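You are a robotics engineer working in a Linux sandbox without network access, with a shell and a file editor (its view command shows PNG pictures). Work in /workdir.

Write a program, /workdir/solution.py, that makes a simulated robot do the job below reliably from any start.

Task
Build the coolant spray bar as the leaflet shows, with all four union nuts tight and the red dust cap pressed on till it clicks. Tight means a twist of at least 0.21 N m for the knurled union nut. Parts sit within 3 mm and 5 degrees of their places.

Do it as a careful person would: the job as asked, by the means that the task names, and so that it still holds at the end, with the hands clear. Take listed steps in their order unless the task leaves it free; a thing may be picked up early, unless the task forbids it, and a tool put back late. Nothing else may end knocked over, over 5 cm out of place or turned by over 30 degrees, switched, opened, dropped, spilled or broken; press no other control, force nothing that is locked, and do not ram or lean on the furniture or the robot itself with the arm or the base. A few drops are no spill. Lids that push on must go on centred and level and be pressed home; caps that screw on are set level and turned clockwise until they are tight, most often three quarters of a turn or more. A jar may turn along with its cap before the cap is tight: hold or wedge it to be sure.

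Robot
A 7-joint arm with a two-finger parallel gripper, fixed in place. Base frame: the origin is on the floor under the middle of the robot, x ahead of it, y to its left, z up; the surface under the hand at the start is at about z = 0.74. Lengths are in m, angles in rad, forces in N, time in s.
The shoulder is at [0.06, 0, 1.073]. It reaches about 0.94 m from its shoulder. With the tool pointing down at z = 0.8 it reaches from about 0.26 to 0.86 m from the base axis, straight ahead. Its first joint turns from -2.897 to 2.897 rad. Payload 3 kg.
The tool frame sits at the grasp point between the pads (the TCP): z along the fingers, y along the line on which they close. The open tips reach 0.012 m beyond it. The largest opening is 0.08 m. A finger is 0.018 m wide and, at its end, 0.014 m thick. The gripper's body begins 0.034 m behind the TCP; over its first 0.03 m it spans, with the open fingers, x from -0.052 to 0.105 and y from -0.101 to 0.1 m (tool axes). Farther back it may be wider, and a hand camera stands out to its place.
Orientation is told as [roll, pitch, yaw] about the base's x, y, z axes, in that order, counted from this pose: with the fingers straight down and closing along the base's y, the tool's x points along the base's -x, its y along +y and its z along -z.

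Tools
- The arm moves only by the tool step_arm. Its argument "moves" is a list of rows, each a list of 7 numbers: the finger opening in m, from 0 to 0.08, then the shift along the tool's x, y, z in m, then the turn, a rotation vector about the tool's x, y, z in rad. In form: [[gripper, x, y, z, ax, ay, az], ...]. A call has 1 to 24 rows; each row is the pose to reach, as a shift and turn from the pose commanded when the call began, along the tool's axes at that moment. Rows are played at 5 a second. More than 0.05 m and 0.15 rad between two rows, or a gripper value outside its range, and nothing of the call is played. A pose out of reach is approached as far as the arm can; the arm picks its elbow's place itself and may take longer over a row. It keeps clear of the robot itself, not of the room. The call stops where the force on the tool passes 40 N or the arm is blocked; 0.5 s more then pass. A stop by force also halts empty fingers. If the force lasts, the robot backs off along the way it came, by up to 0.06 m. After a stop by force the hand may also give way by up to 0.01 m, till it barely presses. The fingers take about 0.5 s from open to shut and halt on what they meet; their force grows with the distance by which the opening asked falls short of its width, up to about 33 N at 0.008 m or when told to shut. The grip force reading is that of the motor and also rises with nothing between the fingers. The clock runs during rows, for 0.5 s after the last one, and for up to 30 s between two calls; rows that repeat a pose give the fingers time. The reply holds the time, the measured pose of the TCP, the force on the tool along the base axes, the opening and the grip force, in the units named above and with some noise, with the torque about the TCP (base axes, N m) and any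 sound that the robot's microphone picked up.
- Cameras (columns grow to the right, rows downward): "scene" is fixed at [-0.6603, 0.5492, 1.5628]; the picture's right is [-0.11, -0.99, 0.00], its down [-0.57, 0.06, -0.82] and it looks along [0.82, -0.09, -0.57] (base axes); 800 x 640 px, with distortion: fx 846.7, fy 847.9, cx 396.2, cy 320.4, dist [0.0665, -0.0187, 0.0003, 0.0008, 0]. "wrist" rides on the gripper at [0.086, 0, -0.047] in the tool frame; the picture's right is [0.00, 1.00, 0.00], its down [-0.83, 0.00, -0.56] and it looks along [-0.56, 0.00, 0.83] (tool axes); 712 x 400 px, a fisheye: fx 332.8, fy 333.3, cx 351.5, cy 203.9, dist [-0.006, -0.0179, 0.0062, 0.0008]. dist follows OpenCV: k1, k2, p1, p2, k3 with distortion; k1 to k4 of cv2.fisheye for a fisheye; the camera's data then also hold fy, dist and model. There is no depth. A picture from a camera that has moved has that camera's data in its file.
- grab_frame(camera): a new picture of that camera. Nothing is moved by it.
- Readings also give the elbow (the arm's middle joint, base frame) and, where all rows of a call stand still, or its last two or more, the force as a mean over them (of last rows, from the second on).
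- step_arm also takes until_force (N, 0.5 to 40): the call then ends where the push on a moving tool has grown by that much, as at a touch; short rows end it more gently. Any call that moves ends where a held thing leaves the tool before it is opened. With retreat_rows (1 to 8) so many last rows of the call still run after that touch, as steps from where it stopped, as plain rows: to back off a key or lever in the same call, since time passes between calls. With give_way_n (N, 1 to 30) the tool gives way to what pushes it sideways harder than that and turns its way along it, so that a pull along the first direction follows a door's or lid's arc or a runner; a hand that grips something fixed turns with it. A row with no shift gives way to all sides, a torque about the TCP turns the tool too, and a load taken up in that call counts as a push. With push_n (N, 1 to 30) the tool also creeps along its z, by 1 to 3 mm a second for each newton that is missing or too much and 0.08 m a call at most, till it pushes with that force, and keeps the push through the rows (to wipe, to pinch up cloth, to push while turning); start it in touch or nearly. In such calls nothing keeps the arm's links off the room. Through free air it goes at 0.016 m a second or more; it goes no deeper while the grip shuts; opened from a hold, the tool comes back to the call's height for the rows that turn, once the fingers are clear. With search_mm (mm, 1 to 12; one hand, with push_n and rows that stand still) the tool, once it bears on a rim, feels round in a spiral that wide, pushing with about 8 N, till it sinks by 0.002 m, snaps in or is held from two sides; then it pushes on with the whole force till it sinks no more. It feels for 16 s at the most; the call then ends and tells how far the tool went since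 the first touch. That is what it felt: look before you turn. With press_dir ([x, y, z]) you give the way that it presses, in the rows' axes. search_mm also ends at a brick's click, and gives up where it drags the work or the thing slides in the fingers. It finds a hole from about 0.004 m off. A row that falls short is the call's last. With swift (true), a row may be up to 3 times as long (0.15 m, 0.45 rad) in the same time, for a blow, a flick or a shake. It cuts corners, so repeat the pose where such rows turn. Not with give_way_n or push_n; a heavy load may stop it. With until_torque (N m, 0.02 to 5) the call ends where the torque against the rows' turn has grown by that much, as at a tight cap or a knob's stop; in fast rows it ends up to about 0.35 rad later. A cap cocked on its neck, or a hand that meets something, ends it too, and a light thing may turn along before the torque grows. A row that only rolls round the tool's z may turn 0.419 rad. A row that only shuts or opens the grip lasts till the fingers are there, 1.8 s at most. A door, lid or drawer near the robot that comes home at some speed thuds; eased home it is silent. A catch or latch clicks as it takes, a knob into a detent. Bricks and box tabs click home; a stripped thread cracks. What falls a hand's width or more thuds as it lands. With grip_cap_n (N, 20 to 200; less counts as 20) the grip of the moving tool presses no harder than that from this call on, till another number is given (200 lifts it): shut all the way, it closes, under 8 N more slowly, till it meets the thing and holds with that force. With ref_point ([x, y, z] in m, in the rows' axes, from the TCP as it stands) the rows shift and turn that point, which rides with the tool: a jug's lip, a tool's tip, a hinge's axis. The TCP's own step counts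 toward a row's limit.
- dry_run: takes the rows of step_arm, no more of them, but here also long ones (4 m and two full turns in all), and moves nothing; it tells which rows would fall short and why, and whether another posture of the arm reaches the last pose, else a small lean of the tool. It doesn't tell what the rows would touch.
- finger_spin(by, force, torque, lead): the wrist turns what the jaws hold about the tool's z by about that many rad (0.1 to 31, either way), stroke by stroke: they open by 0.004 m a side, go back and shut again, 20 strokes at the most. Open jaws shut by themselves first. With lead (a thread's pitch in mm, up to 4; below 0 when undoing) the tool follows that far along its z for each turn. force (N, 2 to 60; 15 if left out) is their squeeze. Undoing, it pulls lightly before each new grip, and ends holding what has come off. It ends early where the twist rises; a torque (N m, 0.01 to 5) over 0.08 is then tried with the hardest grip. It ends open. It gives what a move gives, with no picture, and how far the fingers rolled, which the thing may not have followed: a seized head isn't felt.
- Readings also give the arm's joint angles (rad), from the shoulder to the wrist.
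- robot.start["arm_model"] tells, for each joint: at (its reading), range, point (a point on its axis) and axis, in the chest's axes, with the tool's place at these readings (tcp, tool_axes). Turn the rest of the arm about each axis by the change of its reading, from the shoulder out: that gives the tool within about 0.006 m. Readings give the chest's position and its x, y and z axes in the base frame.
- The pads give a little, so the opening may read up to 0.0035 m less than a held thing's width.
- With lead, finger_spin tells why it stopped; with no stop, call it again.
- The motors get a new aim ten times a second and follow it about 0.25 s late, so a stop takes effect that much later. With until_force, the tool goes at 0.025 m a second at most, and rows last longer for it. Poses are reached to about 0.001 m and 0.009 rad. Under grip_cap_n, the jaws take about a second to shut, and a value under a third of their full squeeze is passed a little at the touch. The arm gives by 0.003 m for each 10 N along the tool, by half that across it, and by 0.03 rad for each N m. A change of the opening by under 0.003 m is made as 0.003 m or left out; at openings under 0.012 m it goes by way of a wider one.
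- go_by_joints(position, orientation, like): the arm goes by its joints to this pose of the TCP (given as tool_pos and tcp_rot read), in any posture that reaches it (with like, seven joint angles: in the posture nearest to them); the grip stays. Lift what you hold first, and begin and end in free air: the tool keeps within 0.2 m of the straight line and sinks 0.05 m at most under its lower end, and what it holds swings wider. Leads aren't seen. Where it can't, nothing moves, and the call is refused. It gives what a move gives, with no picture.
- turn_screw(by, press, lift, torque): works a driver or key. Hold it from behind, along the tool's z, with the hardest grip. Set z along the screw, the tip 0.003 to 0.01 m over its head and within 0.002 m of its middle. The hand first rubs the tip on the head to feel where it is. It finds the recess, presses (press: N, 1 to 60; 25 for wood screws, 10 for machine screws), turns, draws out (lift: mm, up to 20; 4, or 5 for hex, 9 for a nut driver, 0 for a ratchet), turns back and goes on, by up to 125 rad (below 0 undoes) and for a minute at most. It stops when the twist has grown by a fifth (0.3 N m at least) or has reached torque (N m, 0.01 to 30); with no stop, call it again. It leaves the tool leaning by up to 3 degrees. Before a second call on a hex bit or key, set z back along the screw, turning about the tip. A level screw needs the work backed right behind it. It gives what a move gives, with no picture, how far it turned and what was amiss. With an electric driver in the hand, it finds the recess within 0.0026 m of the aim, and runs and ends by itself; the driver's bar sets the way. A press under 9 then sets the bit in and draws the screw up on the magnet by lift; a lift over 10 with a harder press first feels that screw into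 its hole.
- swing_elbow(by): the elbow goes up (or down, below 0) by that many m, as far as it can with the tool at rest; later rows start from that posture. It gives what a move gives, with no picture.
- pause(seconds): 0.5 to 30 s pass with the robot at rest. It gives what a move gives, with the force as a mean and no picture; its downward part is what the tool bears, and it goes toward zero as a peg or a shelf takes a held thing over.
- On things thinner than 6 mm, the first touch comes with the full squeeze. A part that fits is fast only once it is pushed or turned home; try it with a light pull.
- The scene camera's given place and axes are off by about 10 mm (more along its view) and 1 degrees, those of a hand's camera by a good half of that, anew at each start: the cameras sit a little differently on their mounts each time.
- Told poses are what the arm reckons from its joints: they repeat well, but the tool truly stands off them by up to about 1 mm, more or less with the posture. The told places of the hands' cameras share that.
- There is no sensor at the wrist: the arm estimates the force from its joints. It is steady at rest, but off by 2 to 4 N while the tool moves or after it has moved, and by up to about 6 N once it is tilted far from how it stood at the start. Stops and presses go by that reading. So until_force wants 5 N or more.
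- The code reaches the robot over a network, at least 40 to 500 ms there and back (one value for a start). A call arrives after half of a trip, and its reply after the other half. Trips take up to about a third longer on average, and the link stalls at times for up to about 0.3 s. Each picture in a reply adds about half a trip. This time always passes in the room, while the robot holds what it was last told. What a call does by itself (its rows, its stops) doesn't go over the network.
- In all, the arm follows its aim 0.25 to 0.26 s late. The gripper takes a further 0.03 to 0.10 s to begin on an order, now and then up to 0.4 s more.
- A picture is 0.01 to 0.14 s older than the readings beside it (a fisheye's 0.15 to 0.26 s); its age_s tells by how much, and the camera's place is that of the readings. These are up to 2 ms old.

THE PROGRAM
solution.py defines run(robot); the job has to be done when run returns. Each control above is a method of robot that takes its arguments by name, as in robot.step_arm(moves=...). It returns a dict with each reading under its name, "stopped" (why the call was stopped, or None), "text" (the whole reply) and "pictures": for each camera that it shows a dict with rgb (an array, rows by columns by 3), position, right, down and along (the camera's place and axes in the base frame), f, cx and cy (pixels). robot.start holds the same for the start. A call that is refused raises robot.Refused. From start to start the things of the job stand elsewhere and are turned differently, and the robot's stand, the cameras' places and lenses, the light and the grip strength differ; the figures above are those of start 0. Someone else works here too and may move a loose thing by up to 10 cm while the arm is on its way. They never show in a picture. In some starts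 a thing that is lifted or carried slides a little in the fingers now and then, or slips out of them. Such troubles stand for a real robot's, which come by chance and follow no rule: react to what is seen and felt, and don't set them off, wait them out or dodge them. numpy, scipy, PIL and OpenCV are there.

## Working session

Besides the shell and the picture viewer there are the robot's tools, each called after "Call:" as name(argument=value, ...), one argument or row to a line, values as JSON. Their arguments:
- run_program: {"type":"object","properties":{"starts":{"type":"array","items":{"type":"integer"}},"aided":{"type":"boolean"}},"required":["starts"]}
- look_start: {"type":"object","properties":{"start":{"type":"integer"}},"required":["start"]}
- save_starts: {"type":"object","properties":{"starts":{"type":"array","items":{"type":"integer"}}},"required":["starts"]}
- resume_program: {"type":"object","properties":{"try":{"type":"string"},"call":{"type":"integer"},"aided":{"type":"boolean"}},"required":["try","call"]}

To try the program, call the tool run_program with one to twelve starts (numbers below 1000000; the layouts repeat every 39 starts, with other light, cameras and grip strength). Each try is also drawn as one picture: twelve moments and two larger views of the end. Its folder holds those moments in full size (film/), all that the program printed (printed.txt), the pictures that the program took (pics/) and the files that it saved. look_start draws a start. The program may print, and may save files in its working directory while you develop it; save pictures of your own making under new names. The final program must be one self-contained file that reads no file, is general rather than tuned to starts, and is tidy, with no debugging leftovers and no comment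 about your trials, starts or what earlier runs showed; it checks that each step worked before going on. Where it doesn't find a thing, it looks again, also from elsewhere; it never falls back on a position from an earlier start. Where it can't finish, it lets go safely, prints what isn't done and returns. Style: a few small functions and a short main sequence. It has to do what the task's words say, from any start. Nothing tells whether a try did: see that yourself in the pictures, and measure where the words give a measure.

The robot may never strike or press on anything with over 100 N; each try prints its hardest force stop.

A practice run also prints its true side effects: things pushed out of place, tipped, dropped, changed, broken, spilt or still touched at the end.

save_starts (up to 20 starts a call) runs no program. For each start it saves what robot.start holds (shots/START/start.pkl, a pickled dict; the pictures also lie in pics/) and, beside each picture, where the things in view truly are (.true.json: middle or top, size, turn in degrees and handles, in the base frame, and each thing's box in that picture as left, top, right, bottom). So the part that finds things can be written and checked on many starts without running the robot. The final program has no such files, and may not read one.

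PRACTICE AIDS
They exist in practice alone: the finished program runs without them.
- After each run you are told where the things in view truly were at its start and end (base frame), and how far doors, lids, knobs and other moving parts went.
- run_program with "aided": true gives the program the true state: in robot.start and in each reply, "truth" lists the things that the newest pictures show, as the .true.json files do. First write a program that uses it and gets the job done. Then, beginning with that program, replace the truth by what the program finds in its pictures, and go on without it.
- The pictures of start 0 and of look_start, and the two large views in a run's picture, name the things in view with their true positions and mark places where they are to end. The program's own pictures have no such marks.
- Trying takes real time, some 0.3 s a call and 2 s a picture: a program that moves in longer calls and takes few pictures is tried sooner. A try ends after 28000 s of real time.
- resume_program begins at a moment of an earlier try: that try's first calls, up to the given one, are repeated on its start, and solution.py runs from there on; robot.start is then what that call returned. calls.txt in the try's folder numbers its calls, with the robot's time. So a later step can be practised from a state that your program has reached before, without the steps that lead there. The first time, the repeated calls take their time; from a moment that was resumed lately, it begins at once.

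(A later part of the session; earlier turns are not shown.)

```bash
cd /workdir && cat src/a_head.py src/b_shape.py src/c_view.py
```

```text
"""Builds the coolant spray bar with a 7-joint arm and its wrist camera.

Lengths are in metres, except in the part drawings, which are in millimetres.
A pose is a pair (position, rotation matrix) in the robot's base frame.
"""
from collections import Counter
from contextlib import suppress
from copy import copy
from dataclasses import dataclass

import cv2
import numpy as np
from scipy.spatial.transform import Rotation

MM = 1e-3
UP = np.array([0.0, 0.0, 1.0])
BENCH = 0.74
BOARD_SIZE = np.array([0.26, 0.2, 0.018])
BLOCK_SIZE = np.array([0.216, 0.04, 0.038])
PLATE_SIZE = np.array([0.244, 0.072, 0.008])
LEAFLET_SIZE = np.array([0.42, 0.134, 0.265])
PORTS = np.array([[x, 0, 0.052] for x in (-0.088, -0.024, 0.032, 0.088)])
STACKS = [["valve", "tail", "nut", "cap"]] + [["strainer", "jet", "nut"]] * 3
SHOULDER = np.array([0.06, 0.0, 1.073])
CAMERA = (np.array([0.086, 0.0, -0.047]), np.array([[0, -0.8268, -0.5625], [1, 0, 0], [0, -0.5625, 0.8268]]))
FINGERS_DOWN = np.diag([-1.0, 1.0, -1.0])
FINGERTIP = 0.012
WIDE_OPEN = 0.08
NUT_TORQUE = 0.21
ALL_ROUND = np.radians(np.arange(0, 360, 15))
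# Boxes (lowest and highest corner, mm) in the tool frame; a finger's y counts from its pad.
FINGER = [((-9, 0, -6), (9, 14, 12)), ((-10, 8, -34), (10, 28, -8))]
HAND = [((-33, -101, -74), (33, 101, -36)), ((33, -40, -95), (103, 40, -45)), ((-92, -45, -150), (45, 45, -106))]


class Trouble(Exception):
    """A step did not work out."""


class BarMoved(Trouble):
    """The bar has to be found anew."""


def turn(vector):
    return Rotation.from_rotvec(vector).as_matrix()


def about(axis, angle):
    return turn(np.multiply.outer(angle, np.eye(3)[axis]))


def angle_between(a, b):
    return Rotation.from_matrix(a @ np.swapaxes(b, -1, -2)).magnitude()


def unit(v):
    return v / (np.linalg.norm(v, axis=-1, keepdims=True) + 1e-12)


def grid(*axes):
    return np.stack(np.meshgrid(*axes, indexing="ij"), -1).reshape(-1, len(axes))


def flat_pose(x, y, yaw):
    return np.array([x, y, BENCH]), about(2, yaw)


def place_of(pose):
    return np.r_[pose[0][:2], np.arctan2(pose[1][1, 0], pose[1][0, 0])]


def to_world(pose, points):
    return pose[0] + points @ pose[1].T


def to_local(pose, points):
    return (points - pose[0]) @ pose[1]



def compose(outer, inner):
    return to_world(outer, inner[0]), outer[1] @ inner[1]


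def relative(outer, pose):
    return to_local(outer, pose[0]), outer[1].T @ pose[1]

# ---------------------------------------------------------------- shapes

# Half sections (radius, height in mm) of the turned parts: round the outside from foot to top, then back inside.
INSERT = [(0, 0), (5.8, 0.5), (6.1, 13), (8.8, 13), (8.8, 22), (6, 22), (5.4, 17.6), (0, 17.6)]
FLANGE = [(0, 0), (4.5, 0), (4.5, 3.6), (9, 3.6), (9, 6.3), (6, 6.3)]
SECTIONS = {
    "port": [(10.9, -14), (10.9, -1), (9.9, 0), (6.7, 0), (6.2, -14)],
    "valve": INSERT,
    "strainer": INSERT,
    "tail": FLANGE + [(6, 38), (4.9, 43), (3.8, 43), (3.8, 10), (0, 10)],
    "jet": FLANGE + [(6, 20.3), (3.15, 24.35), (0, 24.35)],
    "nut": [(12, 0), (14, 0), (14, 4), (15, 4), (15, 18.2), (11.1, 23), (6.5, 23), (6.5, 20.2), (12, 20.2)],
    "cap": [(6.3, 0), (8.7, 0), (8.7, 1.5), (8.1, 1.5), (7.7, 18), (0, 18), (0, 16), (6.3, 16)],
}


def polygon_edges(corners, spacing=0.006):
    points, tangents = [], []
    for a, b in zip(corners, np.roll(corners, -1, 0)):
        count = int(np.linalg.norm(b - a) / spacing)
        points.append(np.linspace(a, b, count + 2)[1:-1])
        tangents.append(np.tile(unit(b - a), (count, 1)))
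    return np.vstack(points), np.vstack(tangents)


def top_edges(size):
    return polygon_edges(np.array([[-1, -1, 2], [1, -1, 2], [1, 1, 2], [-1, 1, 2]]) * size / 2)


def board_outline(eye):
    return top_edges(BOARD_SIZE)


def leaflet_outline(eye):
    return polygon_edges(np.array([[-0.5, 0, 0], [0.5, 0, 0], [0.5, 1, 1], [-0.5, 1, 1]]) * LEAFLET_SIZE, 0.012)


def sight_lines(points, eye):
    return points[:, None] + unit(eye - points)[:, None] * np.geomspace(0.7, 60, 36)[:, None] * MM


def revolve(profile, angles):
    return np.stack([profile[:, 0] * np.cos(angles), profile[:, 0] * np.sin(angles), profile[:, 1]], 1)


class Turned:
    """A solid of revolution about its z axis, with the edges that it shows to an eye."""

    def __init__(self, section):
        self.section = np.array(section) * MM
        self.radius, self.height = self.section.max(0)
        sides = unit(np.roll(self.section, -1, 0) - self.section)
        sharp = ((sides * np.roll(sides, 1, 0)).sum(1) < 0.9) & (self.section[:, 0] > 0)
        counts = (self.section[sharp, 0] * 2 * np.pi / (1.5 * MM)).astype(int)
        angles = np.concatenate([np.linspace(0, 2 * np.pi, count, endpoint=False) for count in counts])
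        self.rims = (revolve(np.repeat(self.section[sharp], counts, 0), angles),
                     np.c_[-np.sin(angles), np.cos(angles), 0 * angles])
        profile, slopes = polygon_edges(self.section, 1.2 * MM)
        self.flanks = profile[slopes[:, 1] > 0.1], slopes[slopes[:, 1] > 0.1]
        self.solid = np.zeros((1000, 200), np.uint8)
        cv2.fillPoly(self.solid, [np.int32(self.section * 1e4 + [0, 200.5])], 1)
        self.solid = cv2.erode(self.solid, np.ones((3, 3)))

    def lowest(self, tilt):
        return (self.section @ [-abs(np.sin(tilt)), np.cos(tilt)]).min()

    def contains(self, points):
        radius = np.clip(np.hypot(points[..., 0], points[..., 1]) * 1e4 + 0.5, 0, 199)
        return self.solid[np.clip(points[..., 2] * 1e4 + 200.5, 0, 999).astype(int), radius.astype(int)] > 0

    def __call__(self, eye):
        profile, slopes = self.flanks
        graze = (profile[:, 0] + slopes[:, 0] / slopes[:, 1] * (eye[2] - profile[:, 1])) / np.hypot(*eye[:2])
        profile, slopes, graze = (a[abs(graze) < 1] for a in (profile, slopes, graze))
        sides = [np.arctan2(eye[1], eye[0]) + sign * np.arccos(graze) for sign in (-1, 1)]
        points, tangents = map(np.vstack, zip(self.rims, *[(revolve(profile, a), revolve(slopes, a)) for a in sides]))
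        shown = ~self.contains(sight_lines(points, eye)).any(1)
        return points[shown], tangents[shown]


SHAPES = {kind: Turned(section) for kind, section in SECTIONS.items()}


def bar_outline(eye):
    pieces = [top_edges(BLOCK_SIZE), top_edges(PLATE_SIZE)]
    for port in PORTS:
        points, tangents = SHAPES["port"](eye - port)
        pieces.append((points + port, tangents))
    points, tangents = map(np.vstack, zip(*pieces))
    lines = sight_lines(points, eye)
    hidden = (abs(lines) < BLOCK_SIZE * [0.5, 0.5, 1]).all(2).any(1)
    return points[~hidden], tangents[~hidden]

# ---------------------------------------------------------------- pictures

class View:
    """A wrist picture, balanced on the green bench, with its camera."""

    def __init__(self, picture, tool, opening, mount):
        self.focal = np.array([picture["f"], picture["fy"]])
        self.centre = np.array([picture["cx"], picture["cy"]])
        self.lens = np.r_[picture["dist"][::-1], 1.0]
        self.tool = tool
        self.set_mount(mount)
        self.read_colours(picture["rgb"].astype(np.float32))
        self.mask_fingers(opening)

    def set_mount(self, mount):
        self.pose = compose(compose(self.tool, CAMERA), (mount[:3], turn(mount[3:])))

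    def read_colours(self, rgb):
        green = rgb[..., 1] > 1.1 * np.maximum(rgb[..., 0], rgb[..., 2]) + 3
        bench = np.median(rgb[green], 0) if green.sum() > 2000 else np.array([125, 150, 125])
        self.image = (rgb * np.array([123, 150, 128]) / bench).astype(np.float32)
        red, self.light, blue = np.moveaxis(cv2.GaussianBlur(self.image, (0, 0), 0.9) + 6, 2, 0)
        red, blue = np.log(red / self.light), np.log(blue / self.light)
        grey = (abs(red) < 0.16) & (abs(blue) < 0.2)
        self.colour = {"green": (red < -0.09) & (blue < -0.06),
                       "blue": (blue > 0.2) & (red < -0.1),
                       "brass": (red > 0.02) & (red < 0.45) & (blue < -0.25),
                       "red": (red > 0.45) & (blue > -0.4)}
        self.colour["plain"] = grey & ~self.colour["green"]
        self.colour["dark"] = self.colour["plain"] & (self.light < 135)
        self.colour["pale"] = self.colour["plain"] & (self.light > 135)
        smooth = np.sqrt(cv2.GaussianBlur(self.image, (0, 0), 0.8) + 6)
        gx, gy = (cv2.Sobel(smooth, -1, *d, scale=1 / 8) for d in ((1, 0), (0, 1)))
        xx, yy, xy = (gx * gx).sum(2), (gy * gy).sum(2), (gx * gy).sum(2)
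        self.grain = np.dstack([xx - yy, 2 * xy]) / (xx + yy + 0.04)[..., None]
        self.soft_grain = cv2.GaussianBlur(self.grain, (0, 0), 1.2)

    def mask_fingers(self, opening):
        rows, columns = np.indices(self.light.shape)
        self.clear = np.hypot(columns - self.centre[0], rows - self.centre[1]) < 340
        self.clear[:3], self.clear[-3:] = False, False
        boxes = [(grid(*zip(low, high)) * MM + [0, opening / 2, 0]) * [1, side, 1]
                 for low, high in FINGER for side in (-1, 1)]
        self.clear &= ~self.covered([to_world(self.tool, box) for box in boxes])

    def covered(self, clouds):
        """The pixels that these clouds of points cover."""
        mask = np.zeros(self.light.shape, np.uint8)
        for points in clouds:
            ahead = points[unit(to_local(self.pose, points))[:, 2] > 0.1]
            if len(ahead):
                cv2.fillConvexPoly(mask, cv2.convexHull(np.int32(self.project(ahead).round())), 1)
        return cv2.dilate(mask, np.ones((5, 5))) > 0

    def without(self, clouds):
        view = copy(self)
        view.clear = self.clear & ~self.covered(clouds)
        return view

    def project(self, points):
        p = to_local(self.pose, points)
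        radius = np.hypot(p[..., 0], p[..., 1]) + 1e-12
        angle = np.minimum(np.arctan2(radius, p[..., 2]), 1.5)
        scale = angle * np.polyval(self.lens, angle ** 2) / radius
        return p[..., :2] * scale[..., None] * self.focal + self.centre

    def on_plane(self, pixels, height):
        p = (pixels - self.centre) / self.focal
        angle = radius = np.linalg.norm(p, axis=-1, keepdims=True) + 1e-12
        for _ in range(6):
            angle = radius / np.polyval(self.lens, angle ** 2)
        ray = np.concatenate([p * np.sin(angle) / radius, np.cos(angle)], -1) @ self.pose[1].T
        return self.pose[0] + ray * (height - self.pose[0][2]) / np.minimum(ray[..., 2:], -1e-3)

    def normals(self, points, tangents):
        pixels = self.project(points)
        along = unit(self.project(points + 1e-4 * tangents) - pixels)
        return pixels, along[..., ::-1] * [-1, 1]


def sample(image, pixels, how=cv2.INTER_LINEAR):
    """The image's values at the pixels, zero outside."""
    table = np.float32(pixels).reshape(len(pixels), -1, 2)
    values = cv2.remap(np.asarray(image, np.float32), table, None, how)
    return values.reshape(pixels.shape[:-1] + image.shape[2:])


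def agreement(grain, pixels, normals):
    """1 where the picture has an edge across the normal, 0 where it is plain."""
    x, y = normals[..., 0], normals[..., 1]
    grain = sample(grain, pixels)
    return grain[..., 0] * (x * x - y * y) + grain[..., 1] * 2 * x * y


def nearest_edges(view, pixels, normals, reach):
    """Offsets along the normals to the nearest clear edges, and their weights."""
    steps = np.arange(-reach - 1, reach + 1.1, 0.5)
    lines = pixels[:, None] + normals[:, None] * steps[:, None]
    aside = normals[:, None, ::-1] * [1, -1]
    profile = sum(sample(view.image, lines + k * aside, cv2.INTER_CUBIC) for k in (-1, 0, 1)) / 3
    slope = np.linalg.norm(profile[:, 2:] - profile[:, :-2], axis=2)
    before, here, after, steps = slope[:, :-2], slope[:, 1:-1], slope[:, 2:], steps[2:-2]
    strength = np.maximum(agreement(view.grain, lines[:, 2:-2], normals[:, None]), 0)
    merit = ((here > before) & (here >= after)) * strength * here ** 0.3
    merit = merit * np.exp(-(steps / reach) ** 2 * 1.5)
    best = np.arange(len(pixels)), merit.argmax(1)
    bend = np.minimum(before[best] - 2 * here[best] + after[best], -1e-6)
    offsets = steps[best[1]] + np.clip(0.25 * (before[best] - after[best]) / bend, -0.5, 0.5)
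    return offsets, strength[best] * (merit[best] > 0)


def find_outline(view, outline, pose, reach):
    """The outline's points in sight, with the pixel, normal and weight of each one's edge."""
    points, tangents = outline(to_local(pose, view.pose[0]))
    pixels, normals = view.normals(to_world(pose, points), tangents @ pose[1].T)
    seen = sample(view.clear, pixels) > 0.9 if len(points) else np.zeros(0, bool)
    if not seen.any():
        return points[seen], pixels[seen], normals[seen], np.zeros(0), np.zeros(0)
    points, pixels, normals = points[seen], pixels[seen], normals[seen]
    offsets, weights = nearest_edges(view, pixels, normals, reach)
    return points, pixels + normals * offsets[:, None], normals, weights, offsets


def edge_hits(views, outline, pose):
    """For each outline point in sight, how well an edge in the picture lies on it (0 to 1)."""
    found = [find_outline(view, outline, pose, 2) for view in views]
    return np.concatenate([weights * np.exp(-(offsets / 1.2) ** 2) for *_, weights, offsets in found])


def align(views, outline, pose_of, start, spread, reaches=(5, 3, 2, 2)):
    """The parameters for pose_of, near start, that lay the outline on the pictures' edges."""
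    x, nudges = np.array(start, float), 1e-5 * np.eye(len(start))
    for reach in reaches:
        pose = pose_of(x)
        found = [find_outline(view, outline, pose, reach) for view in views]
        weights = np.concatenate([f[3] for f in found])

        def misses(y):
            pose = pose_of(y)
            return np.concatenate([((view.project(to_world(pose, points)) - edges) * normals).sum(1)
                                   for view, (points, edges, normals, *_) in zip(views, found)])

        miss = misses(x)
        slopes = np.stack([(misses(x + nudge) - miss) / 1e-5 for nudge in nudges], 1)
        prior, step = np.diag(1 / np.square(spread)), np.zeros(len(x))
        for _ in range(6):
            trust = slopes.T * weights / (1 + ((miss + slopes @ step) / (0.3 * reach)) ** 2)
            step = -np.linalg.solve(trust @ slopes + prior, trust @ miss + prior @ (x - start))
        x = x + step
    pose_of(x)
    return x
```

```bash
cd /workdir && cat src/d_big.py src/e_part.py src/f_arm.py
```

```text
# ---------------------------------------------------------------- the bar, the boards and the leaflet

CELL = 0.004
MAP_CORNER = np.array([-0.3, -1.0])
MAP_SHAPE = (350, 500)
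MAP_PLACES = (MAP_CORNER + CELL * grid(*map(np.arange, MAP_SHAPE))).reshape(*MAP_SHAPE, 2)


def map_at(chart, places):
    return sample(chart, ((places - MAP_CORNER) / CELL)[..., ::-1])


def top_view(views, masks, height):
    """A map of the share of views whose mask is set there, the closer views counting more."""
    places = np.dstack([MAP_PLACES, np.broadcast_to(BENCH + height, MAP_SHAPE)])
    shown, seen = 0, 0
    for view, mask in zip(views, masks):
        pixels = view.project(places)
        weight = sample(view.clear, pixels) / np.square(places - view.pose[0]).sum(2)
        shown, seen = shown + weight * sample(mask, pixels), seen + weight
    return np.float32(shown / (seen + 1e-6))


def colour_map(views, colour, height):
    return top_view(views, [view.colour[colour] for view in views], height)


def find_rectangles(inside, outside, size, count):
    """The best places (x, y, yaw) for rectangles that are filled with one map and ringed by the other."""
    half = int((np.hypot(*size[:2]) / 2 + 0.02) / CELL)
    offsets = CELL * grid(*[np.arange(-half, half + 1)] * 2)
    yaws, scores = np.radians(np.arange(0, 180, 3)), []
    for yaw in yaws:
        beyond = (abs(offsets @ about(2, yaw)[:2, :2]) - size[:2] / 2).max(1).reshape(2 * half + 1, -1)
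        masks = beyond < 0, (beyond > 0) & (beyond < 0.02)
        scores.append(sum(cv2.filter2D(image, -1, np.float32(mask / mask.sum()))
                          for image, mask in zip((inside, outside), masks)))
    best, turns, found = np.max(scores, 0), np.argmax(scores, 0), []
    for _ in range(count):
        cell = np.unravel_index(best.argmax(), MAP_SHAPE)
        found.append([*(MAP_CORNER + CELL * np.array(cell)), yaws[turns[cell]]])
        cv2.circle(best, (int(cell[1]), int(cell[0])), int(max(0.05, 0.8 * size[1]) / CELL), 0, -1)
    return found


def fit_flat(views, outline, guess, reaches=(12, 8, 5, 3, 2, 2)):
    """Fits a thing that rests on the bench; gives its (x, y, yaw) and how well it fits (0 to 1)."""
    place = align(views, outline, lambda x: flat_pose(*x), guess, [0.01, 0.01, 0.1], reaches)
    hits = edge_hits(views, outline, flat_pose(*place))
    return place, hits.sum() / (len(hits) + 20)


def calibrate(views, guesses, mount):
    """Fits the bar together with the camera's mount on the hand; gives the bar's pose, the mount and the fit."""
    def pose_of(x):
        for view in views:
            view.set_mount(x[4:])
        return np.array([x[0], x[1], BENCH + x[3]]), about(2, x[2])

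    spread = [0.02, 0.02, 0.1, MM] + [0.004, 0.004, 0.01] + [0.01] * 3
    fits = [align(views, bar_outline, pose_of, np.r_[guess, 0, mount], spread, (20, 14, 10, 7, 5, 3, 2, 2))
            for guess in guesses]
    merits = [edge_hits(views, bar_outline, pose_of(x)).mean() for x in fits]
    best = fits[np.nanargmax(merits + [-1]) % len(fits)]
    return pose_of(best), best[4:], np.nanmax(merits + [0])


def bar_guesses(views):
    other = top_view(views, [~view.colour["green"] for view in views], 0.02)
    return find_rectangles(other, colour_map(views, "green", 0.02), PLATE_SIZE, 3)


def both_ways(place):
    return [place, np.add(place, [0, 0, np.pi])]


def find_boards(views):
    dark, green = (colour_map(views, colour, BOARD_SIZE[2]) for colour in ("dark", "green"))
    fits = [fit_flat(views, board_outline, guess) for guess in find_rectangles(dark, green, BOARD_SIZE, 4)]
    return sorted(fits, key=lambda fit: -fit[1])[:2]


def find_leaflet(views):
    pale, green = (colour_map(views, colour, 0.0) for colour in ("pale", "green"))
    strip = np.array([LEAFLET_SIZE[0], 0.03])
    fits = []
    for x, y, yaw in find_rectangles(pale, green, strip, 5):
        yaw += np.pi * (about(2, yaw)[:2, 1] @ [x, y] < 0)
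        foot = to_world(flat_pose(x, y, yaw), np.array([0, -strip[1] / 2, 0]))
        fits.append(fit_flat(views, leaflet_outline, [*foot[:2], yaw], (20, 12, 8, 5, 3, 2)))
    return max(fits, key=lambda fit: fit[1])



def find_bench_top(views):
    """A map of how far each place lies inside the green bench's edge."""
    green = cv2.morphologyEx(np.uint8(colour_map(views, "green", 0.0) > 0.6), cv2.MORPH_OPEN, np.ones((5, 5)))
    _, labels, sizes, _ = cv2.connectedComponentsWithStats(green)
    large = (sizes[:, -1] > 0.1 * green.sum())[labels] & (green > 0)
    top = cv2.fillConvexPoly(np.zeros_like(green), cv2.convexHull(cv2.findNonZero(np.uint8(large))), 1)
    return CELL * cv2.distanceTransform(top, cv2.DIST_L2, 5)

# ---------------------------------------------------------------- the small parts

KINDS = {"blue": ["strainer"], "brass": ["jet", "nut"], "red": ["cap"], "plain": ["valve", "tail", "nut"]}
LYING = {"valve": 76, "strainer": 76, "tail": 96, "jet": 102, "nut": 90, "cap": 90}
GOOD_FIT = 0.28
STEM = {"valve": 0.013, "strainer": 0.013, "tail": 0.004, "jet": 0.004, "nut": 0, "cap": 0}


@dataclass(eq=False)
class Part:
    kind: str
    pose: tuple
    sunk: float = 0.0
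    fit: float = 0.0
    evidence: float = 0.0

    @property
    def shape(self):
        return SHAPES[self.kind]

    @property
    def size(self):
        return [2 * self.shape.radius, self.shape.height]

    @property
    def axis(self):
        return self.pose[1][:, 2]

    @property
    def middle(self):
        return self.pose[0] + self.axis * self.shape.height / 2

    @property
    def floor(self):
        """The height of the surface round the part."""
        return self.pose[0][2] + self.shape.lowest(np.arccos(np.clip(self.axis[2], -1, 1))) + self.sunk

    @property
    def cloud(self):
        return to_world(self.pose, self.shape.rims[0])

    def holds(self, spot):
        """Whether the spot, seen from above, lies on the part."""
        points = np.c_[np.tile(spot, (9, 1)), self.middle[2] + np.linspace(-0.02, 0.02, 9)]
        return distance_to(points, self.pose, self.size).min() < -MM

    def outline(self, eye):
        points, tangents = self.shape(eye)
        shown = points[:, 2] > self.sunk - 1e-4
        return points[shown], tangents[shown]


def rest_pose(kind, floor, x, y, azimuth, tilt):
    """The pose of a part that touches the floor, its middle over (x, y) and its top tilted towards the azimuth."""
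    shape, rotation = SHAPES[kind], about(2, azimuth) @ about(1, tilt)
    return np.array([x, y, floor - shape.lowest(tilt)]) - rotation[:, 2] * [1, 1, 0] * shape.height / 2, rotation


def postures(kind, floor, leaning):
    """The ways (floor, depth in a hole, azimuth, tilt) in which a part may rest on the floor."""
    tilts = np.radians([12, 28, 45, 65, 115, 135, 155] if leaning else [LYING[kind]])
    ways = [(floor, 0, *angles) for angles in grid(ALL_ROUND, tilts)]
    if not leaning:
        ways += [(floor, 0, 0, 0), (floor, 0, 0, np.pi)]
        ways += [(floor - STEM[kind], STEM[kind], 0, 0)] * bool(floor > BENCH and STEM[kind])
    return ways


def best_shift(views, part, shifts):
    """How well the best of the shifts lays the part's outline on the pictures, and that shift."""
    merit = 0
    for view in views:
        points, tangents = part.outline(to_local(part.pose, view.pose[0]))
        pixels, normals = view.normals(to_world(part.pose, points[::2]), tangents[::2] @ part.pose[1].T)
        moves = view.project(part.middle + shifts) - view.project(part.middle)
        seen = sample(view.clear, pixels)
        merit = merit + (agreement(view.soft_grain, pixels + moves[:, None], normals) - 0.15) @ seen
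    return merit.max(), shifts[merit.argmax()]


def colour_shares(views, clouds):
    """For each view, the shares of the parts' colours among the pixels that the clouds cover."""
    shares = []
    for view in views:
        inside = view.covered(clouds) & view.clear
        shares.append([(view.colour[colour] & inside).sum() / (inside.sum() + 1) for colour in KINDS])
    return np.array(shares)


def weigh(views, part):
    """Notes how well the part fits (0 to 1) and how much it explains, letting each picture be a little off."""
    def pose_of(shift):
        return part.pose[0] + shift, part.pose[1]

    hits = [edge_hits([view], part.outline, pose_of(
        align([view], part.outline, pose_of, np.zeros(3), [0.15 * MM] * 3, (3, 2)))) for view in views]
    shares = colour_shares(views, [part.cloud[part.shape.rims[0][:, 2] > part.sunk - 1e-4]]).mean(0)
    right_colour = part.kind in list(KINDS.values())[np.argmax([*shares[:-1], 0.13])]
    expected = [0.7 * len(part.outline(to_local(part.pose, view.pose[0]))[0]) for view in views]
    part.fit = right_colour * np.prod([h.sum() / max(len(h), n) for h, n in zip(hits, expected)]) ** (1 / len(views))
    part.evidence = right_colour * (np.concatenate(hits) - 0.25).sum()
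    return part


def identify(views, kinds, spot, floors, leaning=False):
    """The part, of one of the kinds, that best explains the pictures of the spot."""
    shifts, rough, fitted = grid(*[np.arange(-8, 9) * MM] * 2, [0]), [], []
    for kind in kinds:
        for floor, sunk, azimuth, tilt in (way for floor in floors for way in postures(kind, floor, leaning)):
            part = Part(kind, rest_pose(kind, floor, *spot, azimuth, tilt), sunk)
            merit, shift = best_shift(views, part, shifts)
            rough.append((merit, part, [floor, *(spot + shift[:2]), azimuth, tilt]))
    for _, part, start in sorted(rough, key=lambda entry: -entry[0])[:6]:
        spread = [MM, 0.003, 0.003, 0.3, 0.2] if leaning else [0.2 * MM, 0.003, 0.003, 0.2, 1e-4]
        place = align(views, part.outline, lambda x: rest_pose(part.kind, *x), start, spread, (4, 3, 2))
        part.pose = rest_pose(part.kind, *(place if leaning else [start[0], *place[1:4], start[4]]))
        fitted.append(weigh(views, part))
    return max(fitted, key=lambda part: part.evidence)

# ---------------------------------------------------------------- the arm

def bearing_of(points):
    return np.arctan2(points[..., 1], points[..., 0] - SHOULDER[0])


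def reach_of(points):
    return np.hypot(points[..., 1], points[..., 0] - SHOULDER[0])


def polar(bearing, reach, height):
    return np.stack(np.broadcast_arrays(SHOULDER[0] + reach * np.cos(bearing), reach * np.sin(bearing), height), -1)


def attitude(angles):
    """The tool's rotation matrix for its roll, pitch and yaw."""
    return Rotation.from_euler("xyz", angles).as_matrix() @ FINGERS_DOWN


def stance_of(position, rotation):
    """Position, roll, pitch and yaw, the yaw counted so that the wrist can turn through it."""
    stance = np.concatenate([position, Rotation.from_matrix(rotation @ FINGERS_DOWN).as_euler("xyz")], -1)
    lowest = bearing_of(position) - 0.75 * np.pi
    stance[..., 5] = lowest + (stance[..., 5] - lowest) % (2 * np.pi)
    return stance


def raised(stance, height):
    return stance + [0, 0, height, 0, 0, 0]


class Kinematics:
    def __init__(self, start):
        model, chest = start["arm_model"], np.array(start["chest position"])
        self.zero, self.limits = np.array(model["at"]), np.array(model["range"]).T
        self.points, self.axes = np.array(model["point"]) + chest, unit(np.array(model["axis"]))
        self.tool = np.array(model["tcp"]) + chest, np.array(model["tool_axes"]).T

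    def forward(self, joints):
        rotation, shift, points, axes = np.tile(np.eye(3), (len(joints), 1, 1)), 0, [], []
        for point, axis, angles in zip(self.points, self.axes, (joints - self.zero).T):
            points.append(rotation @ point + shift)
            axes.append(rotation @ axis)
            rotation = rotation @ turn(axis * angles[:, None])
            shift = points[-1] - rotation @ point
        return rotation @ self.tool[0] + shift, rotation @ self.tool[1], np.stack(points, 1), np.stack(axes, 1)

    def solve(self, stances):
        """Elbow-up joint angles for the stances, and the room they leave to the limits (below 0: out of reach)."""
        rest = np.tile([0, 0.6, 0, 1.7, 0, 0.8, 0], (len(stances), 1))
        rest[:, 0] = bearing_of(stances)
        rest[:, 6] = np.clip(rest[:, 0] - stances[:, 5], *self.limits[:, 6])
        joints, wanted = rest.copy(), attitude(stances[:, 3:])
        for pull in [0.3] * 22 + [0] * 10:
            position, rotation, points, axes = self.forward(joints)
            twist = Rotation.from_matrix(wanted @ rotation.swapaxes(1, 2)).as_rotvec()
            error = np.c_[stances[:, :3] - position, 0.3 * twist][..., None]
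            slopes = np.concatenate([np.cross(axes, position[:, None] - points), 0.3 * axes], 2)
            drift = ((rest - joints) * pull * [1, 0.1, 1, 0.1, 0.15, 0.15, 0.05])[..., None]
            gain = slopes.swapaxes(1, 2) @ slopes + 3e-4 * np.eye(6)
            step = (drift + slopes @ np.linalg.solve(gain, error - slopes.swapaxes(1, 2) @ drift))[..., 0]
            joints = np.clip(joints + step / np.maximum(1, abs(step).max(1, keepdims=True) / 0.4), *self.limits)
        room = np.minimum(joints - self.limits[0], self.limits[1] - joints).min(1)
        return joints, np.where(np.linalg.norm(error, axis=(1, 2)) < MM, room, -1)


class Arm:
    """The robot's controls, with its latest readings."""

    def __init__(self, robot):
        self.robot, self.kinematics = robot, Kinematics(robot.start)
        self.opening, self.mount, self.held, self.clicked = WIDE_OPEN, np.zeros(6), None, False
        self.read(robot.start)

    def read(self, reply):
        self.reply, self.width, self.joints = reply, reply["grip_width"], np.array(reply["joint angles"])
        self.pose = np.array(reply["tool_pos"]), attitude(reply["tcp_rot"])
        self.stance = stance_of(*self.pose)
        self.stance[5] += 2 * np.pi * round((self.joints[0] - self.joints[6] - self.stance[5]) / (2 * np.pi))
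        self.clicked |= any(sound in str(reply.get("heard")) for sound in ("click", "snap"))
        return reply["stopped"]

    def play(self, shifts, twists=0.0, **guards):
        """Plays shifts and turns given along the base axes; tells why the arm stopped, if it did."""
        shifts, twists = np.broadcast_arrays(np.array(shifts, float), twists)
        rows = np.c_[np.full(len(shifts), self.opening), shifts @ self.pose[1], twists @ self.pose[1]]
        return self.read(self.robot.step_arm(moves=rows.tolist(), **guards))

    def follow(self, stances, **guards):
        """Goes through the stances, one a row, and rests at the last."""
        stances = np.vstack([stances, stances[-1]])
        for rows in np.array_split(stances, -(-len(stances) // 24)):
            twists = Rotation.from_matrix(attitude(rows[:, 3:]) @ self.pose[1].T).as_rotvec()
            if self.play(rows[:, :3] - self.pose[0], twists, **guards):
                raise Trouble(f"the arm was stopped: {self.reply['stopped']}")

    def settle(self, stance, tolerance):
        """Goes to a stance close by, again and again till the hand lands on it."""
        for _ in range(6):
            if np.linalg.norm((stance - self.stance) * [1, 1, 0, 0.03, 0.03, 0]) > tolerance:
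                self.follow(rows_through([self.stance, stance])[1:] if np.ptp(stance - self.stance) > 0.03 else stance[None])

    def lift_elbow(self):
        if abs(self.joints[2]) > 0.45:
            self.read(self.robot.swing_elbow(by=0.3))

    def shift(self, vector, step=0.02, **guards):
        count = int(np.clip(np.ceil(np.linalg.norm(vector) / step), 1, 24))
        return self.play(np.linspace(0, vector, count + 1)[1:], **guards)

    def lower(self, height, force, step=0.002):
        """Lowers the TCP to the height, or till it has twice met the force; tells how much is left to go."""
        stops = 0
        while stops < 2 and self.stance[2] - height > (0.0015 if stops else 0.0003):
            depth = min(self.stance[2] - height, 24 * step)
            if self.shift(-depth * UP, step, until_force=force):
                stops += 1
            elif depth < 24 * step:
                break
        return self.stance[2] - height

    def grip(self, opening, **options):
        self.opening = opening
        self.play(np.zeros((2, 3)), **options)

    def look(self):
        self.read(self.robot.pause(seconds=0.5))
        return View(self.robot.grab_frame(camera="wrist")["pictures"]["wrist"], self.pose, self.width, self.mount)
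```

```bash
cd /workdir && cat src/g_plan.py src/h_survey.py
```

```text
# ---------------------------------------------------------------- keeping clear

def box_skin(low, high, spacing):
    counts = np.ceil(np.subtract(high, low) / spacing).astype(int) + 1
    points = grid(*map(np.linspace, low, high, counts))
    return points[((points == low) | (points == high)).any(1)] * MM


LOOSE_TOP = BENCH + 0.068
FINGER_SKIN = np.vstack([box_skin(*FINGER[0], 5), box_skin(*FINGER[1], 10)])
HAND_SKIN = np.vstack([box_skin(*box, spacing) for box, spacing in zip(HAND, (11, 12, 25))])


def distance_to(points, pose, size):
    """Signed distances to a box (three sizes) or a cylinder (two sizes) that stands at the pose."""
    x, y, z = np.moveaxis(to_local([np.float32(a) for a in pose], points), -1, 0)
    sides = [np.hypot(x, y)] if len(size) == 2 else [x, y]
    beyond = [abs(a) - float(extent) / 2 for a, extent in zip([*sides, z - float(size[-1]) / 2], size)]
    return np.sqrt(sum(np.maximum(a, 0) ** 2 for a in beyond)) + np.minimum(np.max(beyond, 0), 0)


def near_any(spot, others, distance):
    return any(np.linalg.norm(spot - other) < distance for other in others)


def box_pieces(pose, size, count=4):
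    """A box as clouds of corner points, cut small because the lens bends long edges."""
    corners = grid([0, 1], [0, 1], [0, count])
    return [to_world(pose, ((corners + cell) / count - [0.5, 0.5, 0]) * size)
            for cell in grid(range(count), range(count), [0])]


class Bench:
    """What is known to stand on the bench."""

    def __init__(self):
        self.top, self.clutter = None, np.ones(MAP_SHAPE, np.float32)
        self.bar, self.leaflet, self.boards = None, None, []
        self.loose, self.stacks = [], [[] for _ in PORTS]
        self.home, self.done = None, set()

    def move_bar(self, pose):
        for part in self.fitted:
            part.pose = compose(pose, relative(self.bar, part.pose))
        self.bar = pose

    @property
    def fitted(self):
        return [part for stack in self.stacks for part in stack]

    def perched(self, port):
        """The loose parts that lie on top of the port."""
        top = to_world(self.bar, PORTS[port])
        return [part for part in self.loose if part.middle[2] > top[2] and near_any(part.middle[:2], [top[:2]], 0.02)]

    def ground(self, places):
        """For each place, the height of the surface on which a loose part would rest."""
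        heights = np.full(places.shape[:-1], BENCH)
        for pose, size in self.solids(self.loose)[1:]:
            top = pose[0][2] + size[-1]
            heights = np.maximum(heights, top * (distance_to(np.insert(places, 2, top - MM, -1), pose, size) < 0))
        return heights

    def floors(self, spot):
        return np.unique(self.ground(spot + grid([-0.004, 0.004], [-0.004, 0.004])))

    def leaflet_clouds(self):
        """The leaflet and the shade under it."""
        along, up = np.meshgrid(np.linspace(-0.51, 0.51, 9), np.linspace(-0.01, 1.01, 6))
        sheet = to_world(self.leaflet, np.dstack([along, up, up]) * LEAFLET_SIZE)
        shade = to_world(self.leaflet, np.dstack([along, 1.2 * up, 0 * up]) * LEAFLET_SIZE)
        return [side[i:i + 2, k:k + 2].reshape(-1, 3) for side in (sheet, shade) for i, k in np.ndindex(5, 8)]

    def bar_clouds(self):
        parts = self.fitted + [Part("port", compose(self.bar, (port, np.eye(3)))) for port in PORTS]
        return box_pieces(self.bar, PLATE_SIZE) + box_pieces(self.bar, BLOCK_SIZE) + [part.cloud for part in parts]

    def solids(self, skip=()):
        """All things as boxes and cylinders (pose, size), the leaflet first."""
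        lean = about(0, -np.arctan2(*LEAFLET_SIZE[1:]))
        slab = compose(self.leaflet, (lean @ [0, 0.05, -0.05], lean))
        solids = [(slab, [LEAFLET_SIZE[0] + 0.01, 0.11, np.hypot(*LEAFLET_SIZE[1:]) + 0.06])]
        solids += [(board, BOARD_SIZE) for board in self.boards]
        if "bar" not in skip:
            solids += [(self.bar, PLATE_SIZE), (self.bar, BLOCK_SIZE)]
            solids += [(compose(self.bar, (port * [1, 1, 0], np.eye(3))), [0.022, port[2]]) for port in PORTS]
        return solids + [(part.pose, part.size) for part in self.loose + self.fitted if part not in skip]

    def gaps(self, points, skip=(), within=0.03):
        """The distance from each point to the nearest thing, up to a limit."""
        points = np.float32(points)
        heights = points[..., 2] - BENCH
        gaps = np.minimum(np.minimum(heights, within), np.maximum(map_at(self.clutter, points[..., :2]), heights - 0.04))
        for pose, size in self.solids(skip):
            middle = np.float32(to_world(pose, UP * size[-1] / 2))
            near = np.square(points - middle).sum(-1) < (np.linalg.norm(size) / 2 + within) ** 2
            gaps[near] = np.minimum(gaps[near], distance_to(points[near], pose, size))
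        return gaps


def hand_points(stances, opening, load):
    fingers = [(FINGER_SKIN + [0, opening / 2, 0]) * [1, side, 1] for side in (-1, 1)]
    return stances[:, None, :3] + np.vstack([HAND_SKIN, *fingers, *load]) @ attitude(stances[:, 3:]).swapaxes(1, 2)


def room_for(arm, bench, stances, opening, skip=(), load=()):
    """For each stance, how far the hand and its load stay from things, and the joints from their limits."""
    joints, joint_room = arm.kinematics.solve(stances)
    gap, fine = np.full(len(stances), -1.0), joint_room > 0.15
    if fine.any():
        hand = bench.gaps(hand_points(stances[fine], opening, load), skip)
        hand[:, :len(HAND_SKIN)] -= 0.002
        links = arm.kinematics.forward(joints[fine])[2]
        forearm = bench.gaps(np.linspace(links[:, 3], links[:, 5], 6, axis=1), within=0.12) - 0.085
        gap[fine] = np.minimum(hand.min(1), forearm.min(1))
    return gap, joint_room


def headroom(stances, opening, load=()):
    """How far the hand and its load are above all that may lie loose."""
    return hand_points(stances, opening, load)[..., 2].min(1) - LOOSE_TOP


def rows_through(corners):
    rows = [corners[0]]
    for a, b in zip(corners, corners[1:]):
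        count = max(np.linalg.norm((b - a)[:3]) / 0.035, np.linalg.norm((b - a)[3:]) / 0.12)
        rows += list(np.linspace(a, b, int(np.ceil(count)) + 1)[1:]) + [b] * bool(count > 0.5)
    return np.array(rows)


def travel(arm, bench, goal):
    """Goes up, across on the lowest clear route, and down to the goal stance."""
    turning, opening = np.linspace(arm.stance, goal, 12), max(arm.opening, arm.width)
    load = [arm.held.cloud[::3]] if arm.held else []
    lowest = max((turning[:, 2] - headroom(turning, opening, load)).max(), min(arm.stance[2], goal[2]))
    detours = grid([0, 0.015, 0.03, 0.05, 0.08, 0.12, 0.2], [0, 0.05, 0.1, 0.18])
    for rise, inward in sorted(detours, key=lambda detour: 2 * detour[0] + detour[1]):
        corners = np.array([arm.stance, arm.stance, goal, goal])
        corners[:, 2] = np.maximum(corners[:, 2], lowest + rise)
        corners[1:3, :3] = polar(bearing_of(corners), np.maximum(reach_of(corners) - inward, 0.35), corners[:, 2])[1:3]
        if room_for(arm, bench, rows_through(corners), opening, load=load)[0].min() > 0.01:
            arm.follow(rows_through([arm.stance, *corners, goal]))
            return
    raise Trouble("there is no clear way")


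def vantage(arm, bench, point, distance, seen_from, pitches):
    """A stance that aims the camera at the point, from a side that the earlier views do not cover."""
    angles = grid([0], pitches, np.linspace(-np.pi, np.pi, 18, endpoint=False))
    rotations = attitude(angles)
    sights = rotations @ CAMERA[1][:, 2]
    near = [part for part in bench.loose if part.holds(point[:2])]
    open_sight = bench.gaps(point - sights[:, None] * np.linspace(0.008, 0.06, 9)[:, None], near).min(1)
    for distance in distance * np.array([1, 1.15, 1.3, 1.7, 2.2]):
        stances = stance_of(point - distance * sights - rotations @ CAMERA[0], rotations)
        gap, joint_room = room_for(arm, bench, stances, arm.opening)
        likeness = np.max([sights @ unit(point - view.pose[0]) for view in seen_from] or [0 * gap], 0)
        effort = abs(stances[:, 3:] - arm.stance[3:]).sum(1) + 3 * abs(angles[:, 1])
        cost = 4 * np.maximum(likeness, 0.5) + 0.1 * effort - 250 * np.minimum(open_sight, 0.01)
        fine = (gap > 0.013) & (joint_room > 0.3) & (headroom(stances, arm.opening) > 0)
        if fine.any():
            return stances[fine][cost[fine].argmin()]
    raise Trouble("there is no place to look from")


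def look_at(arm, bench, point, distance, seen_from=(), pitches=(-0.3, 0, 0.3)):
    travel(arm, bench, vantage(arm, bench, point, distance, seen_from, pitches))
    arm.lift_elbow()
    return arm.look()


def look_round(arm, bench, point, distance, count=2):
    views = []
    for _ in range(count):
        views.append(look_at(arm, bench, point, distance, views))
    return views

# ---------------------------------------------------------------- looking round

PATCH = 0.045


def pan(arm, bearings, reach=0.46, height=1.1):
    """Pictures from high above the near side of the bench."""
    views = []
    for bearing in sorted(bearings, reverse=bool(bearing_of(arm.stance) > np.mean(bearings))):
        lifted = raised(arm.stance, max(min(height, 0.92) - arm.stance[2], 0))
        inward = np.r_[polar(bearing_of(lifted), min(reach_of(lifted), 0.7), height), lifted[3:]]
        arm.follow(rows_through([arm.stance, lifted, inward, np.r_[polar(bearing, reach, height), 0, 0, bearing]]))
        arm.lift_elbow()
        views.append(arm.look())
    return views


def find_bar(arm, bench):
    """Pans wider and wider till the bar is in sight."""
    views, ahead = [], bearing_of(arm.stance)
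    for sweep in ([-25, 0, 25], [-50, 50], [-75, 75]):
        views += pan(arm, ahead + np.radians(sweep))
        bar, mount, fit = calibrate(views, sum(map(both_ways, bar_guesses(views)), []), arm.mount)
        if fit > 0.33:
            bench.move_bar(bar)
            arm.mount = mount
            return
    raise Trouble("the bar is not in sight")


def study_bar(arm, bench, far_views):
    """Looks at the bar from all sides, which also tells how the camera sits on the hand."""
    views = []
    for distance, pitch in [(0.32, 0.15), (0.26, -0.15), (0.2, 0), (0.16, -0.45), (0.16, 0.45), (0.16, 0), (0.16, -0.45), (0.16, 0.45)]:
        views.append(look_at(arm, bench, bench.bar[0] + UP * 0.04, distance, views[-3:], [pitch]))
        bar, arm.mount, fit = calibrate(views + far_views[1:-1], [place_of(bench.bar)], arm.mount)
        bench.move_bar(bar)
    bar, arm.mount, fit = calibrate(views + far_views, both_ways(place_of(bench.bar)), arm.mount)
    bench.move_bar(bar)
    if fit < 0.42:
        raise Trouble("the bar is not where it seemed to be")


def find_furniture(bench, views):
    (leaflet, leaflet_fit), boards = find_leaflet(views), find_boards(views)
    if min(leaflet_fit, boards[-1][1]) < 0.3:
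        raise Trouble("the leaflet or a board is not in sight")
    bench.leaflet, bench.boards = flat_pose(*leaflet), [flat_pose(*place) for place, _ in boards]
    bench.top = find_bench_top(views)


def standing_out(view, bench):
    """The view narrowed to the free bench top and any stray brass on the bar, and its pixels that may show a part."""
    view, bar = view.without(bench.leaflet_clouds()), view.covered(bench.bar_clouds())
    in_place = view.covered([part.cloud for part in bench.fitted if part.kind in KINDS["brass"]])
    stray = cv2.morphologyEx(np.uint8(bar & view.colour["brass"] & ~in_place), cv2.MORPH_OPEN, np.ones((4, 4)))
    ground = view.on_plane(np.dstack(np.indices(view.light.shape)[::-1]), BENCH)[..., :2]
    view.clear &= (map_at(bench.top, ground) > 0.006) & ~bar | (cv2.dilate(stray, np.ones((15, 15))) > 0)
    boards = view.covered([piece for board in bench.boards for piece in box_pieces(board, BOARD_SIZE)])
    usual = np.where(boards, view.light, np.median(view.light[boards]) if boards.any() else 0)
    bright = view.light > 1.2 * cv2.medianBlur(np.uint8(np.clip(usual, 20, 255)), 91) + 6
    coloured = view.colour["blue"] | view.colour["brass"] | view.colour["red"]
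    return view, np.where(bar, stray > 0, coloured | ~view.colour["green"] & (~boards | bright))


def find_blobs(views, masks, bench):
    """A map of what stands out a little above the ground."""
    share = top_view(views, masks, bench.ground(MAP_PLACES) - BENCH + 0.008)
    rims = cv2.findContours(np.uint8((share > 0.55) & (bench.top > 0)), cv2.RETR_EXTERNAL, cv2.CHAIN_APPROX_NONE)[0]
    return cv2.drawContours(np.zeros(MAP_SHAPE, np.uint8), rims, -1, 1, -1)


def find_spots(views, masks, bench):
    """Places within reach where something small seems to lie, the plainest first."""
    bulk = cv2.GaussianBlur(np.float32(find_blobs(views, masks, bench) * (bench.clutter > 0.006)), (0, 0), 1.3)
    peaks = (bulk > 0.25) & (bulk == cv2.dilate(bulk, np.ones((5, 5)))) & (reach_of(MAP_PLACES) < 0.93)
    return list(MAP_PLACES[peaks][np.argsort(-bulk[peaks])])


def find_clutter(views, masks, bench):
    """A map of the distance to anything too large to be a part."""
    disc = cv2.getStructuringElement(cv2.MORPH_ELLIPSE, (11, 11))
    large = cv2.morphologyEx(find_blobs(views, masks, bench), cv2.MORPH_OPEN, disc)
    return CELL * np.minimum(cv2.distanceTransform(1 - large, cv2.DIST_L2, 5), 100)


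def name_spot(views, bench, spot):
    """The part that lies at the spot, if there is one."""
    floors = bench.floors(spot)
    patch = [np.r_[spot, 0] + grid([-0.012, 0.012], [-0.012, 0.012], [min(floors), max(floors) + 0.015])]
    shares = colour_shares(views, patch).max(0)
    groups = [KINDS[colour] for colour, share in zip(KINDS, shares) if share > 0.03]
    parts = [identify(views, kinds, spot, floors) for kinds in groups]
    if max([part.fit for part in parts] or [1]) < 0.45:
        leaning = [identify(views, kinds, spot, floors, True) for kinds in groups]
        parts += [part for part in leaning if part.fit > max(0.4, *(1.25 * other.fit for other in parts))]
    return max((part for part in parts if part.fit > GOOD_FIT), key=lambda part: part.evidence, default=None)


def recognise(views, bench, centre):
    """The parts that close views show round the centre."""
    views, masks = zip(*(standing_out(view, bench) for view in views))
    found, tried = [], []
    while len(tried) < 12:
        rest = [view.without([part.cloud for part in found]) for view in views]
        spots = [spot for spot in find_spots(rest, masks, bench) + [centre]
                 if np.linalg.norm(spot - centre) < PATCH + 0.015 and not near_any(spot, tried, 0.007)]
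        if not spots:
            break
        tried.append(spots[0])
        if not any(part.holds(spots[0]) for part in found):
            part = name_spot(rest, bench, spots[0])
            found += [part] if part and not any(other.holds(part.middle[:2]) for other in found) else []
    return found


def inspect(arm, bench, centre):
    """Looks closely at a patch of the bench from two sides and notes the parts in it anew."""
    views = look_round(arm, bench, np.r_[centre, max(bench.floors(centre)) + 0.01], 0.15)
    found = [part for part in recognise(views, bench, centre) if np.linalg.norm(part.middle[:2] - centre) < PATCH + 0.01]
    bench.loose = found + [part for part in bench.loose if np.linalg.norm(part.middle[:2] - centre) > PATCH
                           and not any(other.holds(part.middle[:2]) for other in found)]


def search_bench(arm, bench, aside=0.0):
    """Looks over the whole bench and then closely at all that is not accounted for."""
    bearings = bearing_of(bench.bar[0]) + np.radians([-40, -20, 0, 20, 40]) + aside
    views = pan(arm, bearings, 0.42, 1.05) + pan(arm, bearings, 0.66, 1.05)
    views += look_round(arm, bench, bench.bar[0] + 0.04 * UP, 0.22, 4 * any(bench.stacks))
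    views, masks = zip(*(standing_out(view, bench) for view in views))
    bench.clutter = find_clutter(views, masks, bench)
    spots, seen = find_spots(views, masks, bench), []
    bench.loose = [part for part in bench.loose if near_any(part.middle[:2], spots, 0.02)]
    spots = find_spots([view.without([part.cloud for part in bench.loose]) for view in views], masks, bench)
    for spot in sorted(spots, key=lambda spot: abs(bearing_of(spot) - bearing_of(arm.stance))):
        if not near_any(spot, seen, PATCH - 0.01) and not any(part.holds(spot) for part in bench.loose):
            inspect(arm, bench, spot)
            seen.append(spot)


def is_missing(bench, kind):
    return sum(part.kind == kind for part in bench.loose + bench.fitted) < sum(kind in stack for stack in STACKS)


def take_stock(arm, bench, kinds):
    """Searches till all parts of these kinds are accounted for, three times at most."""
    for aside in (0, 0.15, -0.15):
        if any(is_missing(bench, kind) for kind in kinds):
            search_bench(arm, bench, aside)


def survey(arm, bench):
    find_bar(arm, bench)
    views = pan(arm, bearing_of(bench.bar[0]) + np.radians([-40, -20, 0, 20, 40]))
    find_furniture(bench, views)
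    study_bar(arm, bench, views)
    find_furniture(bench, views)
```

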